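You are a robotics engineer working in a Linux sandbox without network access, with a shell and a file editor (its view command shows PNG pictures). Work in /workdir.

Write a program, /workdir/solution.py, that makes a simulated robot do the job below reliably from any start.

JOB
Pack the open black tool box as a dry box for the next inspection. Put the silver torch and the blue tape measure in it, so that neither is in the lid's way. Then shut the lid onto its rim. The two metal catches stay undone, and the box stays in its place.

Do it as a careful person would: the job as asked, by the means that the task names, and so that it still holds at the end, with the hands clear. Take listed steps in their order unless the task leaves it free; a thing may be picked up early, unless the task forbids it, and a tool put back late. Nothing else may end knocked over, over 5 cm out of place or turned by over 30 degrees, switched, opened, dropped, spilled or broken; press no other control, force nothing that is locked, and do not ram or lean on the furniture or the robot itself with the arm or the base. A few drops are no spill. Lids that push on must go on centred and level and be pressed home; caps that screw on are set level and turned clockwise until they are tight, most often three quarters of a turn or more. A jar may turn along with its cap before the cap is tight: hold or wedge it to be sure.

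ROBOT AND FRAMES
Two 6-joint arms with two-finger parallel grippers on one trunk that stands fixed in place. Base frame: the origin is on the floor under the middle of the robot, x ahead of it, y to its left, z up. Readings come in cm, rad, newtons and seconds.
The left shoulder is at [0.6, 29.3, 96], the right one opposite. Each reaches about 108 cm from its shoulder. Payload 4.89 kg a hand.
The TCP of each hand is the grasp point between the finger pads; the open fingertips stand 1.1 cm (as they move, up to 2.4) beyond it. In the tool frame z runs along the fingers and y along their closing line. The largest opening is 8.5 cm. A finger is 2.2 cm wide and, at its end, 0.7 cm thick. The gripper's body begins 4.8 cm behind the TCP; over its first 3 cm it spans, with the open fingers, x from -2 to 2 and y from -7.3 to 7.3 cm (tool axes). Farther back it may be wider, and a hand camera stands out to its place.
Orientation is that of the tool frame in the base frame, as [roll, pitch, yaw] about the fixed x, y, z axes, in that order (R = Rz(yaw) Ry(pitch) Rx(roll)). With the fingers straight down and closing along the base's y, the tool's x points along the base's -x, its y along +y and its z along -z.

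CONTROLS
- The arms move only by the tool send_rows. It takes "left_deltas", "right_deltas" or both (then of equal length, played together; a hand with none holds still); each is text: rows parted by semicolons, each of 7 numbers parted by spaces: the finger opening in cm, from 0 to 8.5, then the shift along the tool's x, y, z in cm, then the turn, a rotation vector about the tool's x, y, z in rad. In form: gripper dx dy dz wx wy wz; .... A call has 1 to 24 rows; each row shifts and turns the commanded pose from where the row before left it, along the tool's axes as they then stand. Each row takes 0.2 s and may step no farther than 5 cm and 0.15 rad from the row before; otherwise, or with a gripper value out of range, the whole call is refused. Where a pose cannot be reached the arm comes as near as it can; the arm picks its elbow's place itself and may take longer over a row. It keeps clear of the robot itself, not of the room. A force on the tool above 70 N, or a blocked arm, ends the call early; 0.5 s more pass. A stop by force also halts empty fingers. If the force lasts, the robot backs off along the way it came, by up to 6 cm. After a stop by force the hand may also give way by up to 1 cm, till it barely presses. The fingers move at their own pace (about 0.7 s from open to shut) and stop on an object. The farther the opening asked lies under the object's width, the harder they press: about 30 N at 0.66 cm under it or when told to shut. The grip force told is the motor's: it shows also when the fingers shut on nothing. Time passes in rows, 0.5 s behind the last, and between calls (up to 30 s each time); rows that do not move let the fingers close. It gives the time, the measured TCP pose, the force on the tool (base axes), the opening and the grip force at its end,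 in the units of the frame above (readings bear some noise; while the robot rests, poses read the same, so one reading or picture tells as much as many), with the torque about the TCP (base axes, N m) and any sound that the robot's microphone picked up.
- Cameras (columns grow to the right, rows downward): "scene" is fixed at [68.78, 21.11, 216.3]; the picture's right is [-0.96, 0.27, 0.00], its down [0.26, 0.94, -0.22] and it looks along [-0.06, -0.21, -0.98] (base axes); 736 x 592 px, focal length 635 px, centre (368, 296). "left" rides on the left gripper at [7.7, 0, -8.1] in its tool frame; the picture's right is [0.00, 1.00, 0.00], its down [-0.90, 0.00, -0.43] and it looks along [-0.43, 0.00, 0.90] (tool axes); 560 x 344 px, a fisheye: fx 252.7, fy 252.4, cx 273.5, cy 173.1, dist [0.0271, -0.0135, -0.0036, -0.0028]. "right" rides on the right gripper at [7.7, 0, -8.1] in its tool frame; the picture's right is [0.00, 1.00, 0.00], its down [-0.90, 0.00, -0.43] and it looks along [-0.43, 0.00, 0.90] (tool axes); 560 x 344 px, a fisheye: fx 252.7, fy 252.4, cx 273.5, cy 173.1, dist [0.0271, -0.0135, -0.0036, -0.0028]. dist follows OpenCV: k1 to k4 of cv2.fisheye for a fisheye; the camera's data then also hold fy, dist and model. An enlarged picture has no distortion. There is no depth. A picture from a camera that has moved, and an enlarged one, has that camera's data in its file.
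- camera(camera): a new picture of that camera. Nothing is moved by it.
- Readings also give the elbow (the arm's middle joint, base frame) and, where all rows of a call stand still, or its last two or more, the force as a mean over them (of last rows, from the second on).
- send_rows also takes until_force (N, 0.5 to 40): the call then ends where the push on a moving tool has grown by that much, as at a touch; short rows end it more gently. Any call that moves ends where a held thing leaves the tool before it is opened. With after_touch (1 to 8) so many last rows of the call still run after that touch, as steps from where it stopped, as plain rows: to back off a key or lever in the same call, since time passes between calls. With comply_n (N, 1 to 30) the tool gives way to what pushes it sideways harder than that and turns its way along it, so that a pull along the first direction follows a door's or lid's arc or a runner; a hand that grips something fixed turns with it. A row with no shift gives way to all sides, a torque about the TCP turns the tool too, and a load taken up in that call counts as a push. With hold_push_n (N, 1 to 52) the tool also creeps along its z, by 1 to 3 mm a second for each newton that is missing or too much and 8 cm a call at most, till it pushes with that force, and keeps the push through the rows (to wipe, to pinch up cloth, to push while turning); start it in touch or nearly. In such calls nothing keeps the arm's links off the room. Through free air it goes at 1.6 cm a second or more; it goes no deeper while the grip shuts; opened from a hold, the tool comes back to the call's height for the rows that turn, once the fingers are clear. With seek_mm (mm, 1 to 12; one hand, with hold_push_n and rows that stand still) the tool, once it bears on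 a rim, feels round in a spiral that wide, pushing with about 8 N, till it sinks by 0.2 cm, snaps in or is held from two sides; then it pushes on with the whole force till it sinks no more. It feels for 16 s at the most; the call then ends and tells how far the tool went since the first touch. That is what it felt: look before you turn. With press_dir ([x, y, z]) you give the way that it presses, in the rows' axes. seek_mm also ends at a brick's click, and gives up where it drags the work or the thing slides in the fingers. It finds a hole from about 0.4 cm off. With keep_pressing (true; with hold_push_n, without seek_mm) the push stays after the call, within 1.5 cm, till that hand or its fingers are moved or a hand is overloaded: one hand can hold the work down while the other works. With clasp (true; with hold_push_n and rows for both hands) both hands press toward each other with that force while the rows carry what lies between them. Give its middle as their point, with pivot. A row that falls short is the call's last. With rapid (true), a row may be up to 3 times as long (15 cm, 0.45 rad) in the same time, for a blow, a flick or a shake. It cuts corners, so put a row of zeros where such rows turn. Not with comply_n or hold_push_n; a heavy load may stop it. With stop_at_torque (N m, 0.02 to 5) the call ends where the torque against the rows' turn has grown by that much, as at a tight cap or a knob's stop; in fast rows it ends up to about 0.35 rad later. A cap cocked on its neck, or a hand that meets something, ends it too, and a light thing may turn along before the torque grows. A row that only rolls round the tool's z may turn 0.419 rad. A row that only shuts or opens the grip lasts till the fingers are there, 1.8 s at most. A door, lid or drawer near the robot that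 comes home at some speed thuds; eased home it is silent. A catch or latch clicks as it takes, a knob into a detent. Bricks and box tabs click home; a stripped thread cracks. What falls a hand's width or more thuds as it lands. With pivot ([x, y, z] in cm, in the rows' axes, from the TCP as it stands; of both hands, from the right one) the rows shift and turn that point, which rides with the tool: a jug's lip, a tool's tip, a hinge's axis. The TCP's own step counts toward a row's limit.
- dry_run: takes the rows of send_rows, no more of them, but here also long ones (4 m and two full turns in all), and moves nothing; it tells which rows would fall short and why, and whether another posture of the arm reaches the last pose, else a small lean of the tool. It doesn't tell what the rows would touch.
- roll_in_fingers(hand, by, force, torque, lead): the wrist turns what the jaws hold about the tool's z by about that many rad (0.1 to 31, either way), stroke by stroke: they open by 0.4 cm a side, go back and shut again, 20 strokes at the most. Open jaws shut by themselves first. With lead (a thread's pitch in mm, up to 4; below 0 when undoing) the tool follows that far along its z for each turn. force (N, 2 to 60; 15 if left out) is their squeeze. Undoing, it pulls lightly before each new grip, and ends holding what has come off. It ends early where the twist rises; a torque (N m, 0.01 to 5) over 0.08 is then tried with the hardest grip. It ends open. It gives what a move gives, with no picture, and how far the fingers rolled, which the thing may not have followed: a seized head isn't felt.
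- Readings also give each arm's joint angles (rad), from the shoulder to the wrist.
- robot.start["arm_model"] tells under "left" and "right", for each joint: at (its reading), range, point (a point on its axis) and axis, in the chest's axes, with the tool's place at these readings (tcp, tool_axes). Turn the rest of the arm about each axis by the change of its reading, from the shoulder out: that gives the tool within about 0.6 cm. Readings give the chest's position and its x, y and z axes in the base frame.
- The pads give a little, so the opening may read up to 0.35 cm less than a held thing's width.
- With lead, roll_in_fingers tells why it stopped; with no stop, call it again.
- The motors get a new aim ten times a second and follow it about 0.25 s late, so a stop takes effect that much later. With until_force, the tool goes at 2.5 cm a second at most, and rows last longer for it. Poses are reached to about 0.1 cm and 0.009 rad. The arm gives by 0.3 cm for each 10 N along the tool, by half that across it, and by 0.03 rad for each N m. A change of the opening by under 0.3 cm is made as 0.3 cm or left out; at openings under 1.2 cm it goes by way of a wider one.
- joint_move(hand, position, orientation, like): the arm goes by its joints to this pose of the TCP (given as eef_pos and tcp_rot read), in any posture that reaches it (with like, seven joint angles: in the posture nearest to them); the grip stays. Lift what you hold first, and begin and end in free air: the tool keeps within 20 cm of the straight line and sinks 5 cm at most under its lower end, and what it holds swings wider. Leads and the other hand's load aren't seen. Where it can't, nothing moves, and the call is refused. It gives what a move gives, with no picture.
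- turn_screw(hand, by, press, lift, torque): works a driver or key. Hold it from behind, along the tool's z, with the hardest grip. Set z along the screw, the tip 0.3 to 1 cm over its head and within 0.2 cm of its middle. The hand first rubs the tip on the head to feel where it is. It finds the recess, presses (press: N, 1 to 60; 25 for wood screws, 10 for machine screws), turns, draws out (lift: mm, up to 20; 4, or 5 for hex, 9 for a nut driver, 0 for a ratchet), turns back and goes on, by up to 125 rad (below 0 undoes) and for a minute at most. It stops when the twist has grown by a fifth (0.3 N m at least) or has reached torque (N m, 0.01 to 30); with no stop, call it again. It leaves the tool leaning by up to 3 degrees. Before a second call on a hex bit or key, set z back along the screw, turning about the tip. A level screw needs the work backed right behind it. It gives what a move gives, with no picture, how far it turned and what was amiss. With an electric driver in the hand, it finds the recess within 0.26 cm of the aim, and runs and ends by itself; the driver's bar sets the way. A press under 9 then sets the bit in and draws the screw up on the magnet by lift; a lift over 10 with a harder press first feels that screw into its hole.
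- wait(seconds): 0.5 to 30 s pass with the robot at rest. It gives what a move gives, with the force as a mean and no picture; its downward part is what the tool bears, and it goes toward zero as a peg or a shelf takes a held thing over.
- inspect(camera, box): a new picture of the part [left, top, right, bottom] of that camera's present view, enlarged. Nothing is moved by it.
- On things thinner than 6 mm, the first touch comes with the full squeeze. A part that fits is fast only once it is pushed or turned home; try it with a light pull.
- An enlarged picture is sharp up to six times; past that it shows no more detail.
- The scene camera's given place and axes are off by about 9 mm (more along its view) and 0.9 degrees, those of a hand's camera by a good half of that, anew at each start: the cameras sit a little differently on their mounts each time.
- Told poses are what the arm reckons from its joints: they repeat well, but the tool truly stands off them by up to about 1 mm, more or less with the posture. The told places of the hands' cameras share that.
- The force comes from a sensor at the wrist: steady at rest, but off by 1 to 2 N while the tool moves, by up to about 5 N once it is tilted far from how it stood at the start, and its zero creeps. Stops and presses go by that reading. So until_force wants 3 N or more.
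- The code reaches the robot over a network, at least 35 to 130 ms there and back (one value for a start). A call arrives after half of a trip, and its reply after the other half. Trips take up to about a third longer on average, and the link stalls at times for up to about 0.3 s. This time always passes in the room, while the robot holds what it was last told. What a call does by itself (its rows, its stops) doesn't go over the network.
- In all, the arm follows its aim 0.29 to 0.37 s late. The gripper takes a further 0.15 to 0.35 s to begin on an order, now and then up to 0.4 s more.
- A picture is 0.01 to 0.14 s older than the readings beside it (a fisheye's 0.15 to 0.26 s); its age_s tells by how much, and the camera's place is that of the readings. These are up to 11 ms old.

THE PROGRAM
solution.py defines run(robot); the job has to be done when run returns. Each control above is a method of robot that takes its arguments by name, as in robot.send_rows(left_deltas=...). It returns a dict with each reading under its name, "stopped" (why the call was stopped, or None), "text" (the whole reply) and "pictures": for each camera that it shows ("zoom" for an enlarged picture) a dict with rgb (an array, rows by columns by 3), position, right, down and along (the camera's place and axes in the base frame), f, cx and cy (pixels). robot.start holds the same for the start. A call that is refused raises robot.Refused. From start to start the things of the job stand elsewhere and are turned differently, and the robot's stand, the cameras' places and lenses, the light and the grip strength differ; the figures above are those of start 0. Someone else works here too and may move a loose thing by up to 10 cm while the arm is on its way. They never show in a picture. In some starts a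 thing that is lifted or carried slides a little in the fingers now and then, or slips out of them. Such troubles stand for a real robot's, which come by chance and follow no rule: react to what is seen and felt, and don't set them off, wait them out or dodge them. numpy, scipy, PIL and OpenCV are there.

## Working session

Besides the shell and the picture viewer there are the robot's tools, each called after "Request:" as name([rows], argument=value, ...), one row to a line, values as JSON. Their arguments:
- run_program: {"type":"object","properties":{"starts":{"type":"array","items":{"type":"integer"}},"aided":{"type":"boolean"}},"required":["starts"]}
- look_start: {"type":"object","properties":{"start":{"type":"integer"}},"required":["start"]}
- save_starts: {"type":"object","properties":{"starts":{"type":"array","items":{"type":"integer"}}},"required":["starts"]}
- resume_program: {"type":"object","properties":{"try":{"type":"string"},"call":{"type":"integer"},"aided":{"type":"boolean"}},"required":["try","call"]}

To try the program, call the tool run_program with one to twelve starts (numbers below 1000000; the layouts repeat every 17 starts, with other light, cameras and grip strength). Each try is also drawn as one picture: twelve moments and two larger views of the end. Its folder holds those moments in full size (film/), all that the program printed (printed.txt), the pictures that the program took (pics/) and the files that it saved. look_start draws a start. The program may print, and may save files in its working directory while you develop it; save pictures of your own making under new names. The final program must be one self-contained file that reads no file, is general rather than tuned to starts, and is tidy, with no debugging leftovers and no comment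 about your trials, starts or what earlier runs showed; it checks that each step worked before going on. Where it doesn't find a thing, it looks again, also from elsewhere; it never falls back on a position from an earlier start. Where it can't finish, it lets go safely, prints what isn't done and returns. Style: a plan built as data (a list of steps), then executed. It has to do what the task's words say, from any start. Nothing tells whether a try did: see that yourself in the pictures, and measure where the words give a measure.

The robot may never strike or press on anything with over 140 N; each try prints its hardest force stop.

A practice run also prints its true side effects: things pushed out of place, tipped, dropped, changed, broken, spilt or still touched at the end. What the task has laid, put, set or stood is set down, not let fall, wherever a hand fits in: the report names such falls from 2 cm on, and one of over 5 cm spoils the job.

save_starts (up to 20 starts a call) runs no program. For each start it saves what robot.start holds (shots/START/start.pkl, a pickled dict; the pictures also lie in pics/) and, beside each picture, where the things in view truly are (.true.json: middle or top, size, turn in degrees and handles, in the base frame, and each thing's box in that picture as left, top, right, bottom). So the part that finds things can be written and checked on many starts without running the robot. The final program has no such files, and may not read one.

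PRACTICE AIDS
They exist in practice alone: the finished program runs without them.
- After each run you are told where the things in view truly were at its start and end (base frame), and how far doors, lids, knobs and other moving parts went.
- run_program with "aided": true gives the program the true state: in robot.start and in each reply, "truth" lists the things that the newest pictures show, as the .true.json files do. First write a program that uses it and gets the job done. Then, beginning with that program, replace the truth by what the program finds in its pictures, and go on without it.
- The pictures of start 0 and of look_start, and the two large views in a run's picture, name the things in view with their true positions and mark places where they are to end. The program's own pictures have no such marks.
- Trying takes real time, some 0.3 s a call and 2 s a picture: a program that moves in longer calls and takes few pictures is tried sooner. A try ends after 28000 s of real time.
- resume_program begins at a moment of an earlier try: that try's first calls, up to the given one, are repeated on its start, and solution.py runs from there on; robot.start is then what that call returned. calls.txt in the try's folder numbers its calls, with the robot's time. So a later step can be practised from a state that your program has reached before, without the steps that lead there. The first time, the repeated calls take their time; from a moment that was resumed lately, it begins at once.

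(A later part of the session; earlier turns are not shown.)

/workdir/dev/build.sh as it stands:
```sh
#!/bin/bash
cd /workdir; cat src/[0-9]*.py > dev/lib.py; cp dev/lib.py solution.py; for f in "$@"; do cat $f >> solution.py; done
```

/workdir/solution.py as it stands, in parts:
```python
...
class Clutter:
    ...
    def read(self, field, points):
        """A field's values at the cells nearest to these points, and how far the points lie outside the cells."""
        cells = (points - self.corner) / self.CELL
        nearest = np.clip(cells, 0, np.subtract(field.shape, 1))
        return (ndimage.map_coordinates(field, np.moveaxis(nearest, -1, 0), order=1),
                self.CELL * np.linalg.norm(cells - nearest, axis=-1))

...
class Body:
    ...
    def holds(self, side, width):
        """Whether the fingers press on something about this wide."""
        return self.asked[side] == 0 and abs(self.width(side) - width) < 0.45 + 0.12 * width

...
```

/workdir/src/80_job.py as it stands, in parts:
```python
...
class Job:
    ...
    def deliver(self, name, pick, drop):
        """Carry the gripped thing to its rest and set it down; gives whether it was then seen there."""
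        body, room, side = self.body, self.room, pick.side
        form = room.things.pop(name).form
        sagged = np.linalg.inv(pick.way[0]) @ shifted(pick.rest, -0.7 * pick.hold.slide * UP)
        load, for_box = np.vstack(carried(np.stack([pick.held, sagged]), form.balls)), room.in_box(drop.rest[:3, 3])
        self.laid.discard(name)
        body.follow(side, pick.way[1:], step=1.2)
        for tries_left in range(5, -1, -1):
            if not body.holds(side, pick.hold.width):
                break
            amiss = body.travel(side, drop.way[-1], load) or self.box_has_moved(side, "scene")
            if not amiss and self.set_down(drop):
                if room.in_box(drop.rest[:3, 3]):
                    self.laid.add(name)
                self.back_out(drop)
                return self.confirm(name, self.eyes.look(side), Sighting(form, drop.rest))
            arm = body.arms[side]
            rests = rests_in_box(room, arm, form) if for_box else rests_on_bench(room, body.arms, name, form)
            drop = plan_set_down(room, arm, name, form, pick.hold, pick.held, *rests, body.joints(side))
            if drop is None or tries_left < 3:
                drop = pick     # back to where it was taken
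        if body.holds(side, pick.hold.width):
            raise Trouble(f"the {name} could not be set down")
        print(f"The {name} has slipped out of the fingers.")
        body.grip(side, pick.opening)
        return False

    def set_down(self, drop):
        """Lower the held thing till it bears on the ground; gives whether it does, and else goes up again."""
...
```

```bash
cd /workdir; ls runs/023_start109 runs/023_start109/film; ls runs/023_start109/pics | grep png | tr '\n' ' ' | cut -c1-600; echo; sed -n 38,62p runs/023_start109/calls.txt | cut -c1-200
```

```text
runs/023_start109:
calls.txt
film
film.png
pics
printed.txt
solution.py

runs/023_start109/film:
00_0s.png
01_35s.png
02_58s.png
03_105s.png
04_143s.png
05_168s.png
06_219s.png
07_258s.png
08_350s.png
09_456s.png
10_464s.png
11_508s.png
000_left.png 000_right.png 000_scene.png 005_scene.png 009_left.png 015_left.png 018_left.png 024_right.png 030_right.png 034_right.png 038_right.png 042_right.png 048_left.png 052_left.png 059_left.png 063_left.png 071_left.png 073_scene.png 082_scene.png 084_scene.png 087_left.png 091_left.png 097_left.png 101_left.png 108_scene.png 110_scene.png 113_left.png 117_left.png 123_left.png 126_left.png 133_scene.png 135_scene.png 138_left.png 141_left.png 147_left.png 151_left.png 157_scene.png 159_scene.png 162_left.png 165_left.png 170_left.png 173_left.png 180_left.png 182_scene.png 188_left.p

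38 95.9 s camera
39 104.8 s send_rows
40 108.1 s send_rows
41 112.2 s send_rows
42 113.2 s wait
43 113.2 s camera
44 118.1 s send_rows
45 119.1 s wait
46 119.2 s camera
47 121.5 s send_rows
48 125.3 s send_rows
49 128.7 s send_rows
50 131.8 s send_rows
51 132.9 s wait
52 132.9 s camera
53 134.0 s wait
54 134.1 s camera
55 138.7 s send_rows
56 143.0 s send_rows
57 146.3 s send_rows
58 148.7 s send_rows
59 153.5 s send_rows
60 154.6 s wait
61 154.7 s camera
62 155.8 s wait
```

View /workdir/runs/023_start109/film.png

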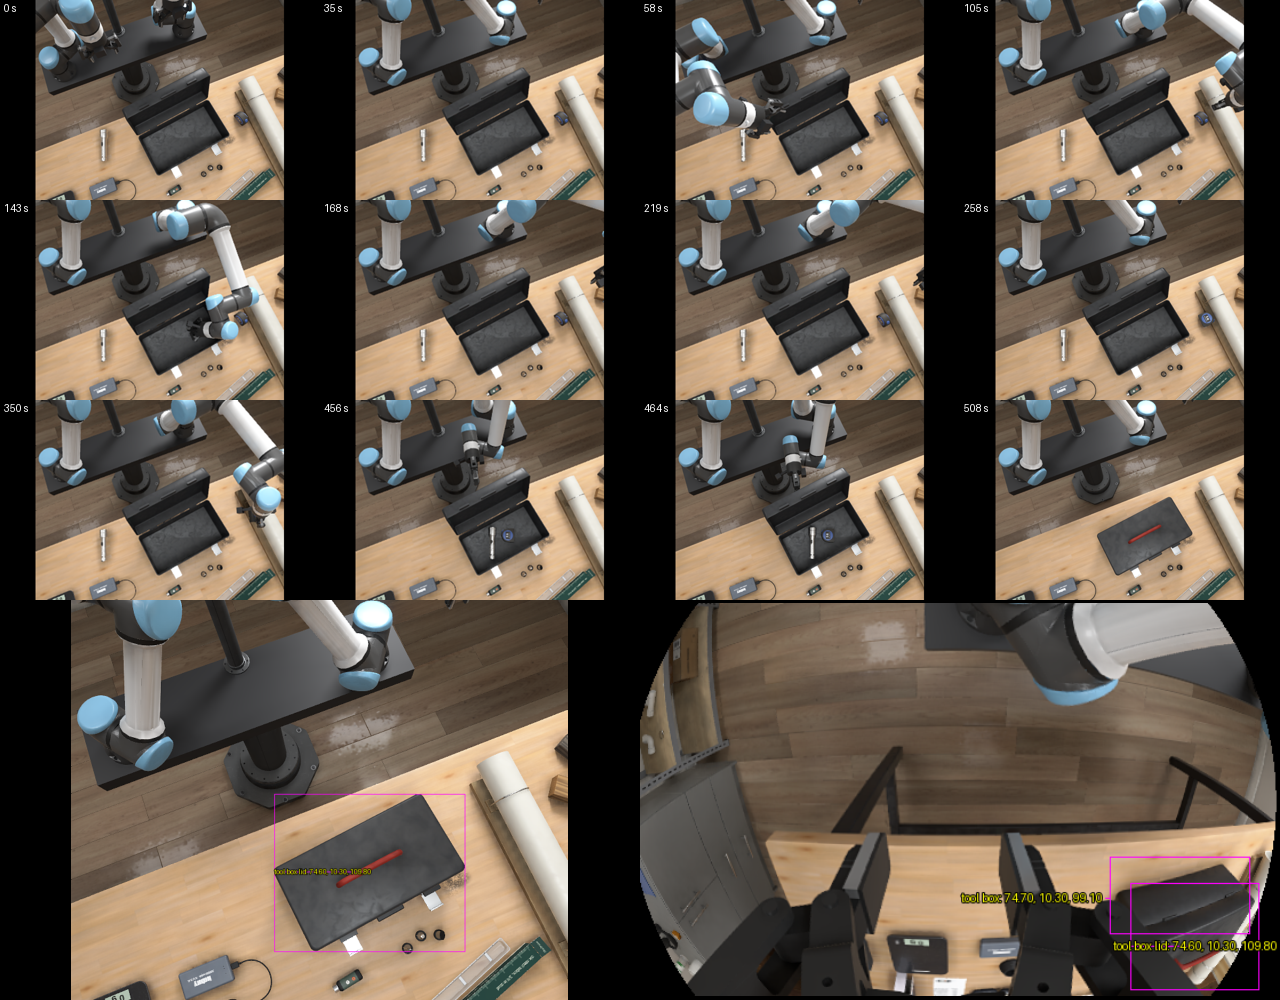

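```bash
cd /workdir; cp solution.py dev/final_v1.py; cat > dev/contents.py <<'EOF'
import sys, glob, re, numpy as np, cv2
tiles=[]
for run in sorted(glob.glob('/workdir/runs/%s_start*' % sys.argv[1])):
    scenes=sorted(glob.glob(run+'/pics/*_scene.png'))
    hands=sorted(p for p in glob.glob(run+'/pics/*.png') if 'scene' not in p)
    num=lambda p:int(p.split('/')[-1][:3])
    before=[p for p in hands if num(p)<num(scenes[-4])-2][-2:]   # the two content checks come before the lid's four scene looks
    row=[cv2.resize(cv2.imread(p)[:,70:490],(252,206),interpolation=cv2.INTER_AREA) for p in before]
    t=np.clip(255*(np.hstack(row)/255.)**0.7,0,255).astype(np.uint8)
    cv2.putText(t,run.split('start')[-1],(4,20),0,0.7,(0,255,0),2); tiles.append(t)
while len(tiles)%3: tiles.append(0*tiles[0])
cv2.imwrite('/workdir/view/contents.png',np.vstack([np.hstack(tiles[i:i+3]) for i in range(0,len(tiles),3)]))
EOF
python dev/contents.py 023; dev/build.sh dev/hook.py
```

```text
(no output)
```

View /workdir/view/contents.png

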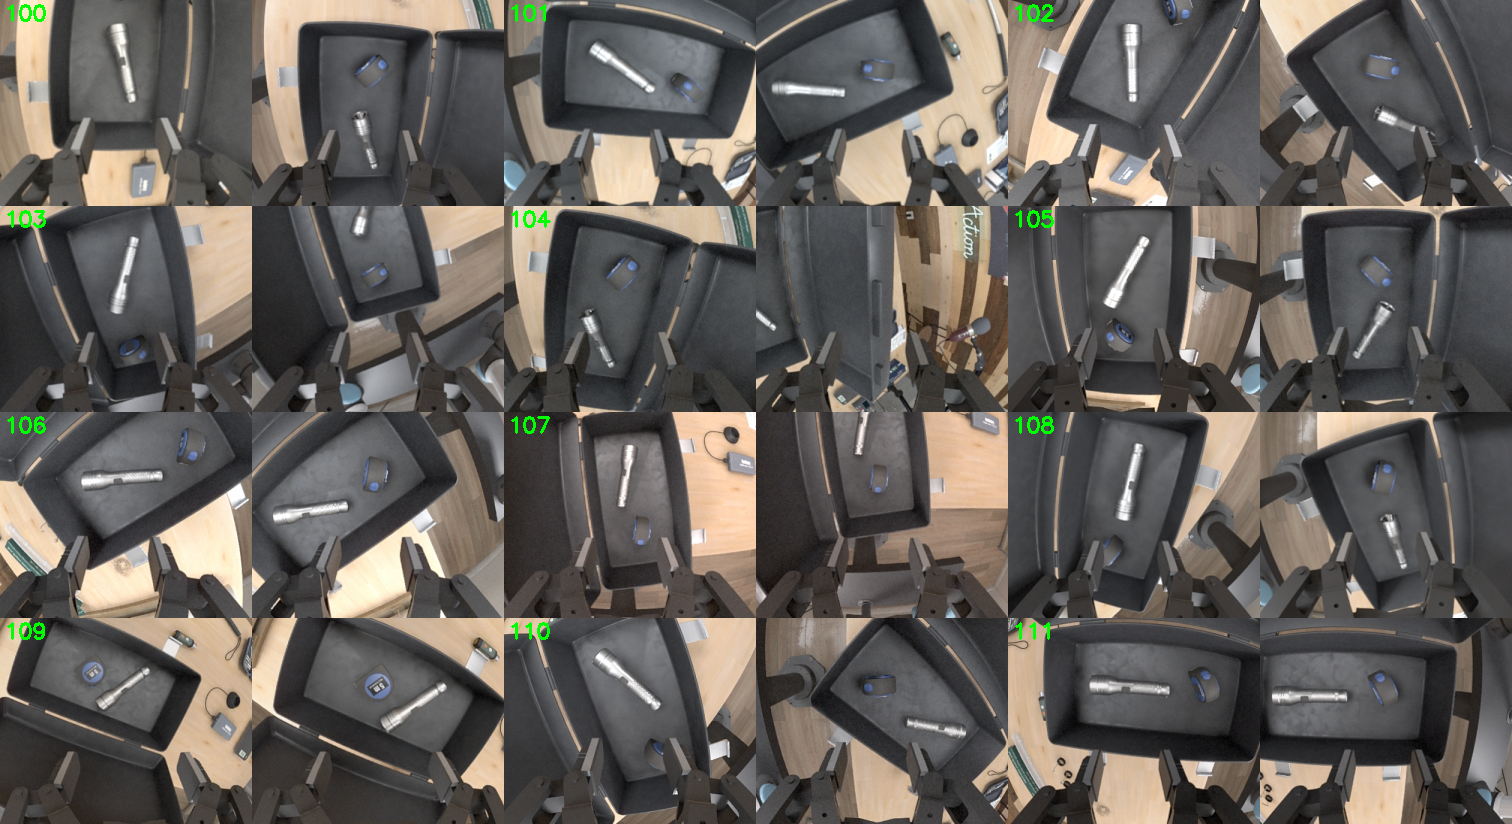

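Request:
run_program(starts=[109], aided=true)

```text
start 109: the program ran to its end; ended at 284 s after 123 calls; force stops 0; side effects: none; picture: runs/024_start109/film.png
truly, at the start (base frame, cm): torch middle [62.7, -29.6, 95.2], turned 161.0 degrees; tool box middle [75.0, 10.3, 99.1], turned 96.0 degrees; tape measure middle [76.8, 43.8, 96.3], turned 13.0 degrees; tool box lid middle [57.1, 8.3, 114.8], turned to 105.0 degrees (shut 0.0, open 105.0)
truly, at the end (base frame, cm): tool box middle [74.9, 10.2, 99.1], turned 97.0 degrees; tool box lid middle [74.8, 10.2, 109.8], turned to -0.0 degrees (shut 0.0, open 105.0)
truly, parts that move: tool box lid turns from 0 (shut) to 105 (open) degrees: 105 at the start, -0 to 105 on the way, -0 at the end; right tool box catch turns from 0 (shut) to 90 (open) degrees: 90 at the start, 90 to 90 on the way, 90 at the end; left tool box catch turns from 0 (shut) to 90 (open) degrees: 90 at the start, 90 to 90 on the way, 90 at the end; kitchen scale tare button slides from 0 (shut) to 2 (open) mm: -0 at the start, -0 to -0 on the way, -0 at the end; long carton flap turns from 0 (shut) to 150 (open) degrees: 104.9 at the start, 104.9 to 104.9 on the way, 104.9 at the end; meter power button slides from 0 (shut) to 2 (open) mm: -0 at the start, -0 to -0 on the way, -0 at the end; camera light button slides from 0 (shut) to 2 (open) mm: -0 at the start, -0 to -0 on the way, -0 at the end; camera power button slides from 0 (shut) to 2 (open) mm: -0 at the start, -0 to -0 on the way, -0 at the end

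cpu 26.1 #123 Done: take the hands clear.
```

```bash
cd /workdir; dev/build.sh; md5sum solution.py dev/final_v1.py; sed -n '48,135p' runs/023_start109/calls.txt | awk '{printf "%s:%s%s ", $1, substr($4,1,1), ($4=="send_rows" ? "@" $2 : "")}'; echo; grep -v "follow None" runs/024_start109/trace.txt | sed -n 6,12p | cut -c1-110; python - <<'EOF'
import cv2, numpy as np
names=['063_left','071_left','101_left','126_left','151_left','173_left']
ims=[]
for n in names:
    im=cv2.imread('/workdir/runs/023_start109/pics/%s.png'%n)[:,60:500]
    im=np.clip(255*(im/255.)**0.75,0,255).astype(np.uint8); cv2.putText(im,n,(4,20),0,0.7,(0,255,0),2); ims.append(im)
cv2.imwrite('/workdir/view/b.png',np.vstack([np.hstack(ims[:3]),np.hstack(ims[3:])]))
EOF
```

```text
119ec48b1b03ff73654aeed571a2d24d  solution.py
119ec48b1b03ff73654aeed571a2d24d  dev/final_v1.py
48:s@125.3 49:s@128.7 50:s@131.8 51:w 52:c 53:w 54:c 55:s@138.7 56:s@143.0 57:s@146.3 58:s@148.7 59:s@153.5 60:w 61:c 62:w 63:c 64:s@161.1 65:w 66:c 67:s@167.6 68:w 69:c 70:s@178.0 71:s@181.3 72:s@185.3 73:w 74:c 75:s@191.2 76:w 77:c 78:s@195.2 79:s@198.0 80:s@200.5 81:s@205.1 82:w 83:c 84:w 85:c 86:s@212.5 87:w 88:c 89:s@219.0 90:w 91:c 92:s@229.4 93:s@232.7 94:s@236.7 95:w 96:c 97:s@242.7 98:w 99:c 100:s@246.5 101:s@249.0 102:s@251.3 103:s@256.1 104:w 105:c 106:w 107:c 108:s@263.6 109:w 110:c 111:s@270.1 112:w 113:c 114:s@280.5 115:s@284.0 116:s@288.5 117:w 118:c 119:s@294.6 120:w 121:c 122:s@297.8 123:s@299.7 124:s@302.1 125:s@307.1 126:w 127:c 128:w 129:c 130:s@314.6 131:w 132:c 133:s@321.1 134:w 135:c 
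#38 plan_packing tape left hold 1 cost 0.71+0.28 to [71.9 16.1 93.3]
#43 find_again spot tape [77.  44.  92.9] yaw 13 form 0 score 0.66 off 0.3 -0
#46 find_again spot tape [77.  44.  92.9] yaw 11 form 0 score 0.86 off 0.0 -2
#47 grip width 7.20
#56 set_down True off [0.02 0.04 0.05]
#60 find_again spot tape [71.7 16.7 93.3] yaw 141 form 0 score 0.78 off 0.6 -0
#60 Done: put the first of the two into the box.
```

View /workdir/view/b.png

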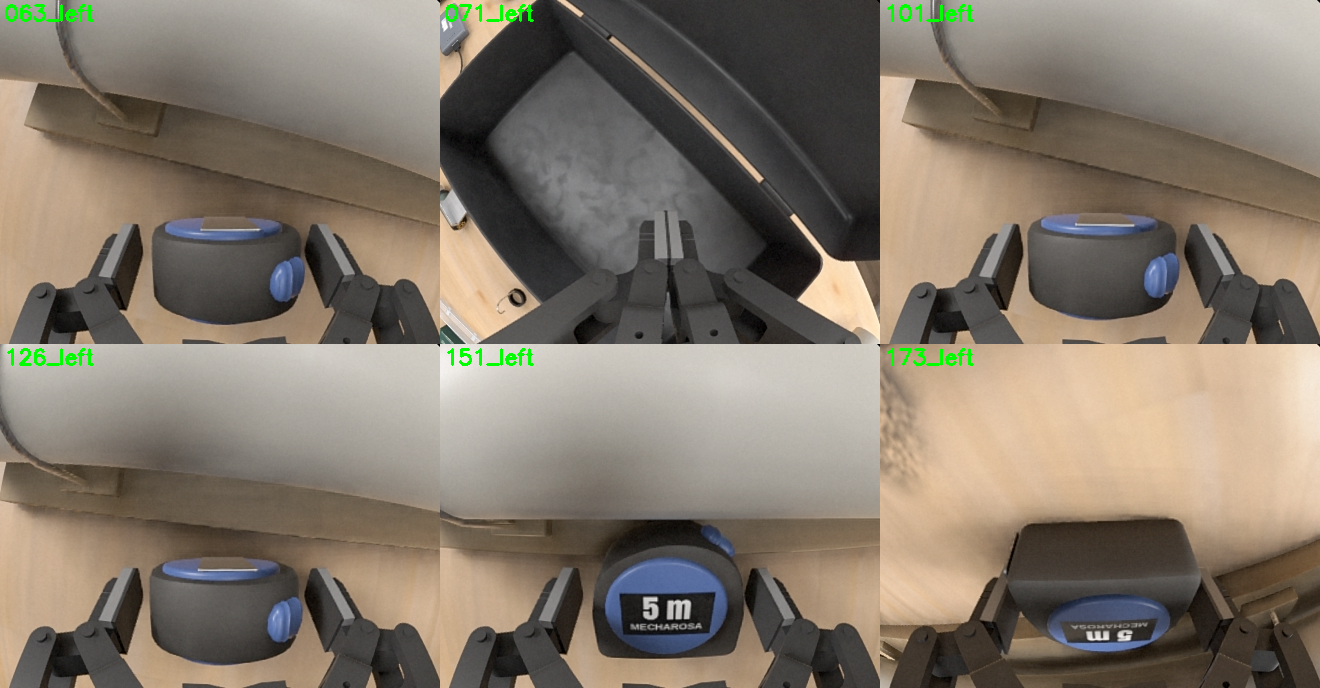

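```bash
cd /workdir; python - <<'EOF'
def sub(path, old, new):
    s=open(path).read(); assert s.count(old)==1, (path, old, s.count(old)); open(path,'w').write(s.replace(old,new))
sub('src/80_job.py','''            if not amiss and self.set_down(drop):
''','''            if not amiss and body.holds(side, pick.hold.width) and self.set_down(drop):
''')
EOF
dev/build.sh; python -c "import solution"; cp solution.py dev/final_v2.py; md5sum solution.py; diff dev/final_v1.py solution.py
```

```text
3e851f97a57704f92ab7f85d1b00ba2d  solution.py
1569c1569
<             if not amiss and self.set_down(drop):
---
>             if not amiss and body.holds(side, pick.hold.width) and self.set_down(drop):
```

Request:
run_program(starts=[112,113,114,115,116,117,118,126,128,129,143,145])

```text
start 112: the program ran to its end; ended at 339 s after 159 calls; force stops 0; side effects: none; picture: runs/025_start112/film.png
truly, at the start (base frame, cm): torch middle [66.8, -40.9, 95.2], turned 105.0 degrees; tool box middle [61.2, 10.3, 99.1], turned 87.0 degrees; tape measure middle [66.2, 39.1, 96.3], turned -152.0 degrees; tool box lid middle [43.3, 11.1, 114.8], turned to 105.0 degrees (shut 0.0, open 105.0)
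truly, at the end (base frame, cm): tool box middle [61.0, 10.2, 99.1], turned 87.0 degrees; tool box lid middle [60.9, 10.2, 109.8], turned to -0.0 degrees (shut 0.0, open 105.0)
truly, parts that move: tool box lid turns from 0 (shut) to 105 (open) degrees: 105 at the start, -0 to 105 on the way, -0 at the end; left tool box catch turns from 0 (shut) to 90 (open) degrees: 90 at the start, 90 to 90 on the way, 90 at the end; right tool box catch turns from 0 (shut) to 90 (open) degrees: 90 at the start, 90 to 90 on the way, 90 at the end; kitchen scale tare button slides from 0 (shut) to 2 (open) mm: -0 at the start, -0 to -0 on the way, -0 at the end; camera box dust flap turns from 0 (shut) to 140 (open) degrees: 88.8 at the start, 88.8 to 88.8 on the way, 88.8 at the end; recorder power button slides from 0 (shut) to 2 (open) mm: -0 at the start, -0 to -0 on the way, -0 at the end; record button slides from 0 (shut) to 2 (open) mm: -0 at the start, -0 to -0 on the way, -0 at the end; stop button slides from 0 (shut) to 2 (open) mm: -0 at the start, -0 to -0 on the way, -0 at the end
Done: find and measure the open box.
Done: find the torch and the tape measure.
The torch has slipped out of the fingers.
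The torch has slipped out of the fingers.
Done: put the first of the two into the box.
Done: put the second into the box.
Done: see that both lie inside, under the rim.
Done: shut the lid onto its rim.
Done: take the hands clear.

start 113: the program ran to its end; ended at 284 s after 123 calls; force stops 0; side effects: none; picture: runs/025_start113/film.png
truly, at the start (base frame, cm): torch middle [63.5, -40.5, 95.2], turned 78.0 degrees; tool box middle [62.9, -3.0, 99.1], turned -121.0 degrees; tape measure middle [64.9, 24.9, 96.3], turned -94.0 degrees; tool box lid middle [78.3, -12.1, 114.8], turned to 105.0 degrees (shut 0.0, open 105.0); right tool box catch middle [45.9, -6.0, 101.4], turned to 90.0 degrees (shut 0.0, open 90.0)
truly, at the end (base frame, cm): tool box middle [62.9, -3.0, 99.1], turned -121.0 degrees; tool box lid middle [62.9, -3.0, 109.8], turned to -0.0 degrees (shut 0.0, open 105.0)
truly, parts that move: tool box lid turns from 0 (shut) to 105 (open) degrees: 105 at the start, -0 to 105 on the way, -0 at the end; right tool box catch turns from 0 (shut) to 90 (open) degrees: 90 at the start, 90 to 90 on the way, 90 at the end; left tool box catch turns from 0 (shut) to 90 (open) degrees: 90 at the start, 90 to 90 on the way, 90 at the end; kitchen scale tare button slides from 0 (shut) to 2 (open) mm: -0 at the start, -0 to -0 on the way, -0 at the end; camera box inner flap turns from 0 (shut) to 150 (open) degrees: 93 at the start, 93 to 93 on the way, 93 at the end; camera box dust flap turns from 0 (shut) to 140 (open) degrees: 88.8 at the start, 88.8 to 88.8 on the way, 88.8 at the end; long carton flap turns from 0 (shut) to 150 (open) degrees: 104.9 at the start, 104.9 to 104.9 on the way, 104.9 at the end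; case zip slides from 104 (shut) to 0 (open) mm: 0 at the start, 0 to 0 on the way, 0 at the end
Done: find and measure the open box.
Done: find the torch and the tape measure.
Done: put the first of the two into the box.
Done: put the second into the box.
Done: see that both lie inside, under the rim.
Done: shut the lid onto its rim.
Done: take the hands clear.

start 114: the program ran to its end; ended at 304 s after 133 calls; force stops 0; side effects: none; picture: runs/025_start114/film.png
truly, at the start (base frame, cm): torch middle [64.3, -44.8, 95.2], turned 1.0 degrees; tool box middle [59.7, 7.3, 99.1], turned -86.0 degrees; tape measure middle [63.0, 37.2, 96.3], turned 118.0 degrees; tool box lid middle [77.6, 8.4, 114.8], turned to 105.0 degrees (shut 0.0, open 105.0); left tool box catch middle [45.9, 17.6, 101.4], turned to 90.0 degrees (shut 0.0, open 90.0); right tool box catch middle [47.4, -4.8, 101.4], turned to 90.0 degrees (shut 0.0, open 90.0)
truly, at the end (base frame, cm): tool box middle [59.7, 7.3, 99.1], turned -86.0 degrees; tool box lid middle [59.8, 7.3, 109.8], turned to -0.0 degrees (shut 0.0, open 105.0)
truly, parts that move: tool box lid turns from 0 (shut) to 105 (open) degrees: 105 at the start, -0 to 105 on the way, -0 at the end; left tool box catch turns from 0 (shut) to 90 (open) degrees: 90 at the start, 90 to 90 on the way, 90 at the end; right tool box catch turns from 0 (shut) to 90 (open) degrees: 90 at the start, 90 to 90 on the way, 90 at the end; kitchen scale tare button slides from 0 (shut) to 2 (open) mm: -0 at the start, -0 to -0 on the way, -0 at the end; camera box dust flap turns from 0 (shut) to 140 (open) degrees: 88.8 at the start, 88.8 to 88.8 on the way, 88.8 at the end; camera box inner flap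 turns from 0 (shut) to 150 (open) degrees: 93 at the start, 93 to 93 on the way, 93 at the end; camera box end flap turns from 0 (shut) to 160 (open) degrees: 90 at the start, 90 to 90 on the way, 90 at the end; case zip slides from 104 (shut) to 0 (open) mm: 0 at the start, 0 to 0 on the way, 0 at the end
Done: find and measure the open box.
Done: find the torch and the tape measure.
Done: put the first of the two into the box.
Done: put the second into the box.
Done: see that both lie inside, under the rim.
Done: shut the lid onto its rim.
Done: take the hands clear.

start 115: the program ran to its end; ended at 283 s after 121 calls; force stops 0; side effects: none; picture: runs/025_start115/film.png
truly, at the start (base frame, cm): torch middle [63.7, -46.5, 95.2], turned 7.0 degrees; tool box middle [69.7, -1.3, 99.1], turned -96.0 degrees; tape measure middle [65.9, 26.7, 96.3], turned -69.0 degrees; tool box lid middle [87.6, -3.2, 114.8], turned to 105.0 degrees (shut 0.0, open 105.0); right tool box catch middle [55.5, -11.0, 101.4], turned to 90.0 degrees (shut 0.0, open 90.0); left tool box catch middle [57.9, 11.3, 101.4], turned to 90.0 degrees (shut 0.0, open 90.0)
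truly, at the end (base frame, cm): torch middle [69.6, -7.0, 95.6], turned 54.0 degrees; tool box middle [69.7, -1.3, 99.1], turned -96.0 degrees; tape measure middle [71.1, 7.8, 96.7], turned -51.0 degrees; tool box lid middle [69.8, -1.3, 109.8], turned to -0.0 degrees (shut 0.0, open 105.0)
truly, parts that move: tool box lid turns from 0 (shut) to 105 (open) degrees: 105 at the start, -0 to 105 on the way, -0 at the end; right tool box catch turns from 0 (shut) to 90 (open) degrees: 90 at the start, 90 to 90 on the way, 90 at the end; left tool box catch turns from 0 (shut) to 90 (open) degrees: 90 at the start, 90 to 90 on the way, 90 at the end; kitchen scale tare button slides from 0 (shut) to 2 (open) mm: -0 at the start, -0 to -0 on the way, -0 at the end; recorder power button slides from 0 (shut) to 2 (open) mm: -0 at the start, -0 to -0 on the way, -0 at the end; record button slides from 0 (shut) to 2 (open) mm: -0 at the start, -0 to -0 on the way, -0 at the end; camera box inner flap turns from 0 (shut) to 150 (open) degrees: 93 at the start, 93 to 93 on the way, 93 at the end; camera box dust flap turns from 0 (shut) to 140 (open) degrees: 88.8 at the start, 88.8 to 88.8 on the way, 88.8 at the end
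Done: find and measure the open box.
Done: find the torch and the tape measure.
Done: put the first of the two into the box.
Done: put the second into the box.
Done: see that both lie inside, under the rim.
Done: shut the lid onto its rim.
Done: take the hands clear.

start 116: the program ran to its end; ended at 288 s after 121 calls; force stops 0; side effects: none; picture: runs/025_start116/film.png
truly, at the start (base frame, cm): torch middle [59.3, -40.4, 95.2], turned 178.0 degrees; tool box middle [70.3, 1.2, 99.1], turned -75.0 degrees; tape measure middle [53.6, 36.0, 96.3], turned -59.0 degrees; tool box lid middle [87.7, 5.8, 114.8], turned to 105.0 degrees (shut 0.0, open 105.0); right tool box catch middle [60.5, -13.0, 101.4], turned to 90.0 degrees (shut 0.0, open 90.0)
truly, at the end (base frame, cm): tool box middle [70.3, 1.2, 99.1], turned -75.0 degrees; tool box lid middle [70.4, 1.2, 109.8], turned to -0.0 degrees (shut 0.0, open 105.0)
truly, parts that move: tool box lid turns from 0 (shut) to 105 (open) degrees: 105 at the start, -0 to 105 on the way, -0 at the end; right tool box catch turns from 0 (shut) to 90 (open) degrees: 90 at the start, 90 to 90 on the way, 90 at the end; left tool box catch turns from 0 (shut) to 90 (open) degrees: 90 at the start, 90 to 90 on the way, 90 at the end; kitchen scale tare button slides from 0 (shut) to 2 (open) mm: -0 at the start, -0 to -0 on the way, -0 at the end; recorder power button slides from 0 (shut) to 2 (open) mm: -0 at the start, -0 to -0 on the way, -0 at the end; camera box inner flap turns from 0 (shut) to 150 (open) degrees: 93 at the start, 93 to 93 on the way, 93 at the end; record button slides from 0 (shut) to 2 (open) mm: -0 at the start, -0 to -0 on the way, -0 at the end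; camera box dust flap turns from 0 (shut) to 140 (open) degrees: 88.8 at the start, 88.8 to 88.8 on the way, 88.8 at the end
Done: find and measure the open box.
Done: find the torch and the tape measure.
Done: put the first of the two into the box.
Done: put the second into the box.
Done: see that both lie inside, under the rim.
Done: shut the lid onto its rim.
Done: take the hands clear.

start 117: the program ran to its end; ended at 282 s after 118 calls; force stops 0; side effects: none; picture: runs/025_start117/film.png
truly, at the start (base frame, cm): torch middle [72.1, -25.3, 95.2], turned -171.0 degrees; tool box middle [75.3, 1.9, 99.1], turned -94.0 degrees; tape measure middle [59.2, 41.4, 96.3], turned 50.0 degrees; tool box lid middle [93.2, 0.8, 114.8], turned to 105.0 degrees (shut 0.0, open 105.0); right tool box catch middle [61.6, -8.5, 101.4], turned to 90.0 degrees (shut 0.0, open 90.0)
truly, at the end (base frame, cm): tool box middle [75.3, 1.9, 99.1], turned -94.0 degrees; tool box lid middle [75.4, 1.9, 109.8], turned to -0.0 degrees (shut 0.0, open 105.0)
truly, parts that move: tool box lid turns from 0 (shut) to 105 (open) degrees: 105 at the start, -0 to 105 on the way, -0 at the end; right tool box catch turns from 0 (shut) to 90 (open) degrees: 90 at the start, 90 to 90 on the way, 90 at the end; left tool box catch turns from 0 (shut) to 90 (open) degrees: 90 at the start, 90 to 90 on the way, 90 at the end; long carton flap turns from 0 (shut) to 150 (open) degrees: 104.9 at the start, 104.9 to 104.9 on the way, 104.9 at the end; kitchen scale tare button slides from 0 (shut) to 2 (open) mm: -0 at the start, -0 to -0 on the way, -0 at the end; stick tip section slides from 0 (shut) to 218 (open) mm: 0 at the start, 0 to 0 on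 the way, 0 at the end
Done: find and measure the open box.
Done: find the torch and the tape measure.
Done: put the first of the two into the box.
Done: put the second into the box.
Done: see that both lie inside, under the rim.
Done: shut the lid onto its rim.
Done: take the hands clear.

start 118: the program ran to its end; ended at 347 s after 145 calls; force stops 0; side effects: none; picture: runs/025_start118/film.png
truly, at the start (base frame, cm): torch middle [72.7, -29.2, 95.2], turned 81.0 degrees; tool box middle [67.8, 2.9, 99.1], turned -7.0 degrees; tape measure middle [74.0, 29.6, 96.3], turned 139.0 degrees; tool box lid middle [70.0, 20.7, 114.8], turned to 105.0 degrees (shut 0.0, open 105.0); left tool box catch middle [55.0, -8.7, 101.4], turned to 90.0 degrees (shut 0.0, open 90.0)
truly, at the end (base frame, cm): tool box middle [67.7, 3.0, 99.1], turned -7.0 degrees; tool box lid middle [67.7, 3.0, 109.8], turned to -0.0 degrees (shut 0.0, open 105.0)
truly, parts that move: tool box lid turns from 0 (shut) to 105 (open) degrees: 105 at the start, -0 to 105 on the way, -0 at the end; left tool box catch turns from 0 (shut) to 90 (open) degrees: 90 at the start, 90 to 90 on the way, 90 at the end; right tool box catch turns from 0 (shut) to 90 (open) degrees: 90 at the start, 90 to 90 on the way, 90 at the end; kitchen scale tare button slides from 0 (shut) to 2 (open) mm: -0 at the start, -0 to -0 on the way, -0 at the end; camera box dust flap turns from 0 (shut) to 140 (open) degrees: 88.8 at the start, 88.8 to 88.8 on the way, 88.8 at the end; recorder power button slides from 0 (shut) to 2 (open) mm: -0 at the start, -0 to -0 on the way, -0 at the end; camera box inner flap turns from 0 (shut) to 150 (open) degrees: 93 at the start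, 93 to 93 on the way, 93 at the end; camera box end flap turns from 0 (shut) to 160 (open) degrees: 90 at the start, 90 to 90 on the way, 90 at the end
Done: find and measure the open box.
Done: find the torch and the tape measure.
Done: put the first of the two into the box.
Done: put the second into the box.
Done: see that both lie inside, under the rim.
Done: shut the lid onto its rim.
Done: take the hands clear.

start 126: the program ran to its end; ended at 316 s after 132 calls; force stops 0; side effects: none; picture: runs/025_start126/film.png
truly, at the start (base frame, cm): torch middle [62.7, -29.6, 95.2], turned 161.0 degrees; tool box middle [75.0, 10.3, 99.1], turned 96.0 degrees; tape measure middle [76.8, 43.7, 96.3], turned 13.0 degrees; tool box lid middle [57.1, 8.3, 114.8], turned to 105.0 degrees (shut 0.0, open 105.0)
truly, at the end (base frame, cm): tool box middle [75.0, 10.3, 99.1], turned 96.0 degrees; tool box lid middle [74.9, 10.3, 109.8], turned to -0.0 degrees (shut 0.0, open 105.0)
truly, parts that move: tool box lid turns from 0 (shut) to 105 (open) degrees: 105 at the start, -0 to 105 on the way, -0 at the end; right tool box catch turns from 0 (shut) to 90 (open) degrees: 90 at the start, 90 to 90 on the way, 90 at the end; left tool box catch turns from 0 (shut) to 90 (open) degrees: 90 at the start, 90 to 90 on the way, 90 at the end; kitchen scale tare button slides from 0 (shut) to 2 (open) mm: -0 at the start, -0 to -0 on the way, -0 at the end; recorder power button slides from 0 (shut) to 2 (open) mm: -0 at the start, -0 to -0 on the way, -0 at the end; long carton flap turns from 0 (shut) to 150 (open) degrees: 104.9 at the start, 104.9 to 104.9 on the way, 104.9 at the end; meter power button slides from 0 (shut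) to 2 (open) mm: -0 at the start, -0 to -0 on the way, -0 at the end; camera power button slides from 0 (shut) to 2 (open) mm: -0 at the start, -0 to -0 on the way, -0 at the end
Done: find and measure the open box.
Done: find the torch and the tape measure.
Done: put the first of the two into the box.
Done: put the second into the box.
Done: see that both lie inside, under the rim.
Done: shut the lid onto its rim.
Done: take the hands clear.

start 128: the program ran to its end; ended at 335 s after 144 calls; force stops 0; side effects: none; picture: runs/025_start128/film.png
truly, at the start (base frame, cm): torch middle [59.9, -29.0, 95.2], turned 19.0 degrees; tool box middle [68.4, -7.6, 99.1], turned 177.0 degrees; tape measure middle [76.8, 16.7, 96.3], turned -58.0 degrees; tool box lid middle [67.4, -25.6, 114.8], turned to 105.0 degrees (shut 0.0, open 105.0); right tool box catch middle [58.0, 6.1, 101.4], turned to 90.0 degrees (shut 0.0, open 90.0)
truly, at the end (base frame, cm): torch middle [74.4, -8.3, 95.6], turned -4.0 degrees; tool box middle [68.3, -7.6, 99.1], turned 177.0 degrees; tape measure middle [58.8, -8.9, 96.7], turned -63.0 degrees; tool box lid middle [68.3, -7.6, 109.8], turned to -0.0 degrees (shut 0.0, open 105.0)
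truly, parts that move: tool box lid turns from 0 (shut) to 105 (open) degrees: 105 at the start, -0 to 105 on the way, -0 at the end; right tool box catch turns from 0 (shut) to 90 (open) degrees: 90 at the start, 90 to 90 on the way, 90 at the end; left tool box catch turns from 0 (shut) to 90 (open) degrees: 90 at the start, 90 to 90 on the way, 90 at the end; kitchen scale tare button slides from 0 (shut) to 2 (open) mm: -0 at the start, -0 to -0 on the way, -0 at the end; recorder power button slides from 0 (shut) to 2 (open) mm: -0 at the start, -0 to -0 on the way, -0 at the end; camera box dust flap turns from 0 (shut) to 140 (open) degrees: 88.8 at the start, 88.8 to 88.8 on the way, 88.8 at the end; camera box inner flap turns from 0 (shut) to 150 (open) degrees: 93 at the start, 93 to 93 on the way, 93 at the end; long carton flap turns from 0 (shut) to 150 (open) degrees: 104.9 at the start, 104.9 to 104.9 on the way, 104.9 at the end
Done: find and measure the open box.
Done: find the torch and the tape measure.
Done: put the first of the two into the box.
Done: put the second into the box.
Done: see that both lie inside, under the rim.
Done: shut the lid onto its rim.
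Done: take the hands clear.

start 129: the program ran to its end; ended at 256 s after 117 calls; force stops 0; side effects: none; picture: runs/025_start129/film.png
truly, at the start (base frame, cm): torch middle [66.8, -40.9, 95.2], turned 105.0 degrees; tool box middle [61.2, 10.3, 99.1], turned 87.0 degrees; tape measure middle [66.2, 39.1, 96.3], turned -152.0 degrees; tool box lid middle [43.3, 11.1, 114.8], turned to 105.0 degrees (shut 0.0, open 105.0)
truly, at the end (base frame, cm): tool box middle [61.2, 10.3, 99.1], turned 87.0 degrees; tool box lid middle [61.2, 10.3, 109.8], turned to -0.0 degrees (shut 0.0, open 105.0)
truly, parts that move: tool box lid turns from 0 (shut) to 105 (open) degrees: 105 at the start, -0 to 105 on the way, -0 at the end; left tool box catch turns from 0 (shut) to 90 (open) degrees: 90 at the start, 90 to 90 on the way, 90 at the end; right tool box catch turns from 0 (shut) to 90 (open) degrees: 90 at the start, 90 to 90 on the way, 90 at the end; kitchen scale tare button slides from 0 (shut) to 2 (open) mm: -0 at the start, -0 to -0 on the way, -0 at the end; camera box dust flap turns from 0 (shut) to 140 (open) degrees: 88.8 at the start, 88.8 to 88.8 on the way, 88.8 at the end; recorder power button slides from 0 (shut) to 2 (open) mm: -0 at the start, -0 to -0 on the way, -0 at the end; record button slides from 0 (shut) to 2 (open) mm: -0 at the start, -0 to -0 on the way, -0 at the end; stop button slides from 0 (shut) to 2 (open) mm: -0 at the start, -0 to -0 on the way, -0 at the end
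Done: find and measure the open box.
Done: find the torch and the tape measure.
Done: put the first of the two into the box.
Done: put the second into the box.
Done: see that both lie inside, under the rim.
Done: shut the lid onto its rim.
Done: take the hands clear.

start 143: the program ran to its end; ended at 281 s after 119 calls; force stops 0; side effects: none; picture: runs/025_start143/film.png
truly, at the start (base frame, cm): torch middle [62.7, -29.6, 95.2], turned 161.0 degrees; tool box middle [75.0, 10.3, 99.1], turned 96.0 degrees; tape measure middle [76.8, 43.8, 96.3], turned 13.0 degrees; tool box lid middle [57.1, 8.3, 114.8], turned to 105.0 degrees (shut 0.0, open 105.0)
truly, at the end (base frame, cm): tool box middle [75.3, 10.3, 99.1], turned 96.0 degrees; tool box lid middle [75.2, 10.3, 109.8], turned to -0.0 degrees (shut 0.0, open 105.0)
truly, parts that move: tool box lid turns from 0 (shut) to 105 (open) degrees: 105 at the start, -0 to 105 on the way, -0 at the end; right tool box catch turns from 0 (shut) to 90 (open) degrees: 90 at the start, 90 to 90 on the way, 90 at the end; left tool box catch turns from 0 (shut) to 90 (open) degrees: 90 at the start, 90 to 90 on the way, 90 at the end; kitchen scale tare button slides from 0 (shut) to 2 (open) mm: -0 at the start, -0 to -0 on the way, -0 at the end; long carton flap turns from 0 (shut) to 150 (open) degrees: 104.9 at the start, 104.9 to 104.9 on the way, 104.9 at the end; meter power button slides from 0 (shut) to 2 (open) mm: -0 at the start, -0 to -0 on the way, -0 at the end; camera light button slides from 0 (shut) to 2 (open) mm: -0 at the start, -0 to -0 on the way, -0 at the end
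Done: find and measure the open box.
Done: find the torch and the tape measure.
Done: put the first of the two into the box.
Done: put the second into the box.
Done: see that both lie inside, under the rim.
Done: shut the lid onto its rim.
Done: take the hands clear.

start 145: the program ran to its end; ended at 887 s after 406 calls; force stops 0; side effects: none; picture: runs/025_start145/film.png
truly, at the start (base frame, cm): torch middle [59.9, -29.0, 95.2], turned 19.0 degrees; tool box middle [68.4, -7.6, 99.1], turned 177.0 degrees; tape measure middle [76.8, 16.7, 96.3], turned -58.0 degrees; tool box lid middle [67.4, -25.6, 114.8], turned to 105.0 degrees (shut 0.0, open 105.0); right tool box catch middle [58.0, 6.1, 101.4], turned to 90.0 degrees (shut 0.0, open 90.0)
truly, at the end (base frame, cm): torch middle [74.7, -8.6, 95.5], turned 144.0 degrees; tool box middle [68.4, -7.6, 99.1], turned 177.0 degrees; tape measure middle [59.1, -9.1, 96.7], turned -64.0 degrees; tool box lid middle [68.4, -7.7, 109.8], turned to -0.0 degrees (shut 0.0, open 105.0)
truly, parts that move: tool box lid turns from 0 (shut) to 105 (open) degrees: 105 at the start, -0 to 105 on the way, -0 at the end; right tool box catch turns from 0 (shut) to 90 (open) degrees: 90 at the start, 90 to 90 on the way, 90 at the end; left tool box catch turns from 0 (shut) to 90 (open) degrees: 90 at the start, 90 to 90 on the way, 90 at the end; kitchen scale tare button slides from 0 (shut) to 2 (open) mm: -0 at the start, -0 to -0 on the way, -0 at the end; recorder power button slides from 0 (shut) to 2 (open) mm: -0 at the start, -0 to -0 on the way, -0 at the end; camera box dust flap turns from 0 (shut) to 140 (open) degrees: 88.8 at the start, 88.8 to 88.8 on the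 way, 88.8 at the end; camera box inner flap turns from 0 (shut) to 150 (open) degrees: 93 at the start, 93 to 93 on the way, 93 at the end; long carton flap turns from 0 (shut) to 150 (open) degrees: 104.9 at the start, 104.9 to 104.9 on the way, 104.9 at the end
Done: find and measure the open box.
Done: find the torch and the tape measure.
Done: put the first of the two into the box.
The torch has slipped out of the fingers.
Done: put the second into the box.
Done: see that both lie inside, under the rim.
Done: shut the lid onto its rim.
Done: take the hands clear.
```

```bash
cd /workdir; python dev/contents.py 025; python - <<'EOF'
import cv2, numpy as np, glob
run='/workdir/runs/025_start145'
ps=sorted(glob.glob(run+'/pics/*.png'))
print(' '.join(p.split('/')[-1][:5] for p in ps[22:]))
EOF
awk 'NR>62 && NR<200 {printf "%s", substr($4,1,1)}' runs/025_start145/calls.txt
```

```text
094_l 099_l 104_r 109_r 112_r 116_r 120_l 124_l 128_r 132_r 136_s 138_s 141_l 146_l 150_r 155_r 158_r 161_r 166_l 169_l 174_r 177_r 182_s 184_s 187_l 191_l 196_r 200_r 203_r 207_r 211_l 214_l 219_r 222_r 226_s 228_s 231_l 235_l 240_r 244_r 247_r 250_r 255_l 258_l 262_r 265_r 270_s 272_s 275_l 279_l 283_r 288_r 291_r 294_r 298_l 302_l 306_r 309_r 313_r 317_r 320_r 330_s 332_s 335_r 338_r 342_r 346_s 348_s 351_r 354_r 358_r 361_r 369_r 371_s 377_r 383_l 387_l 392_l 394_s 400_l 404_s 406_s 409_r 413_r 416_r 419_r 423_r 425_s 428_r 430_s 438_r 440_s 443_r 447_r 449_s
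wcsswcwcswcsswcsswcsswcswcswcsswcswcsswcswcsswcwcswcsswcsswcsswcswcswcsswcswcsswcswcsswcwcswcsswcsswcsswcswcswcsswcswcsswcswcsswcwcswcssw
```

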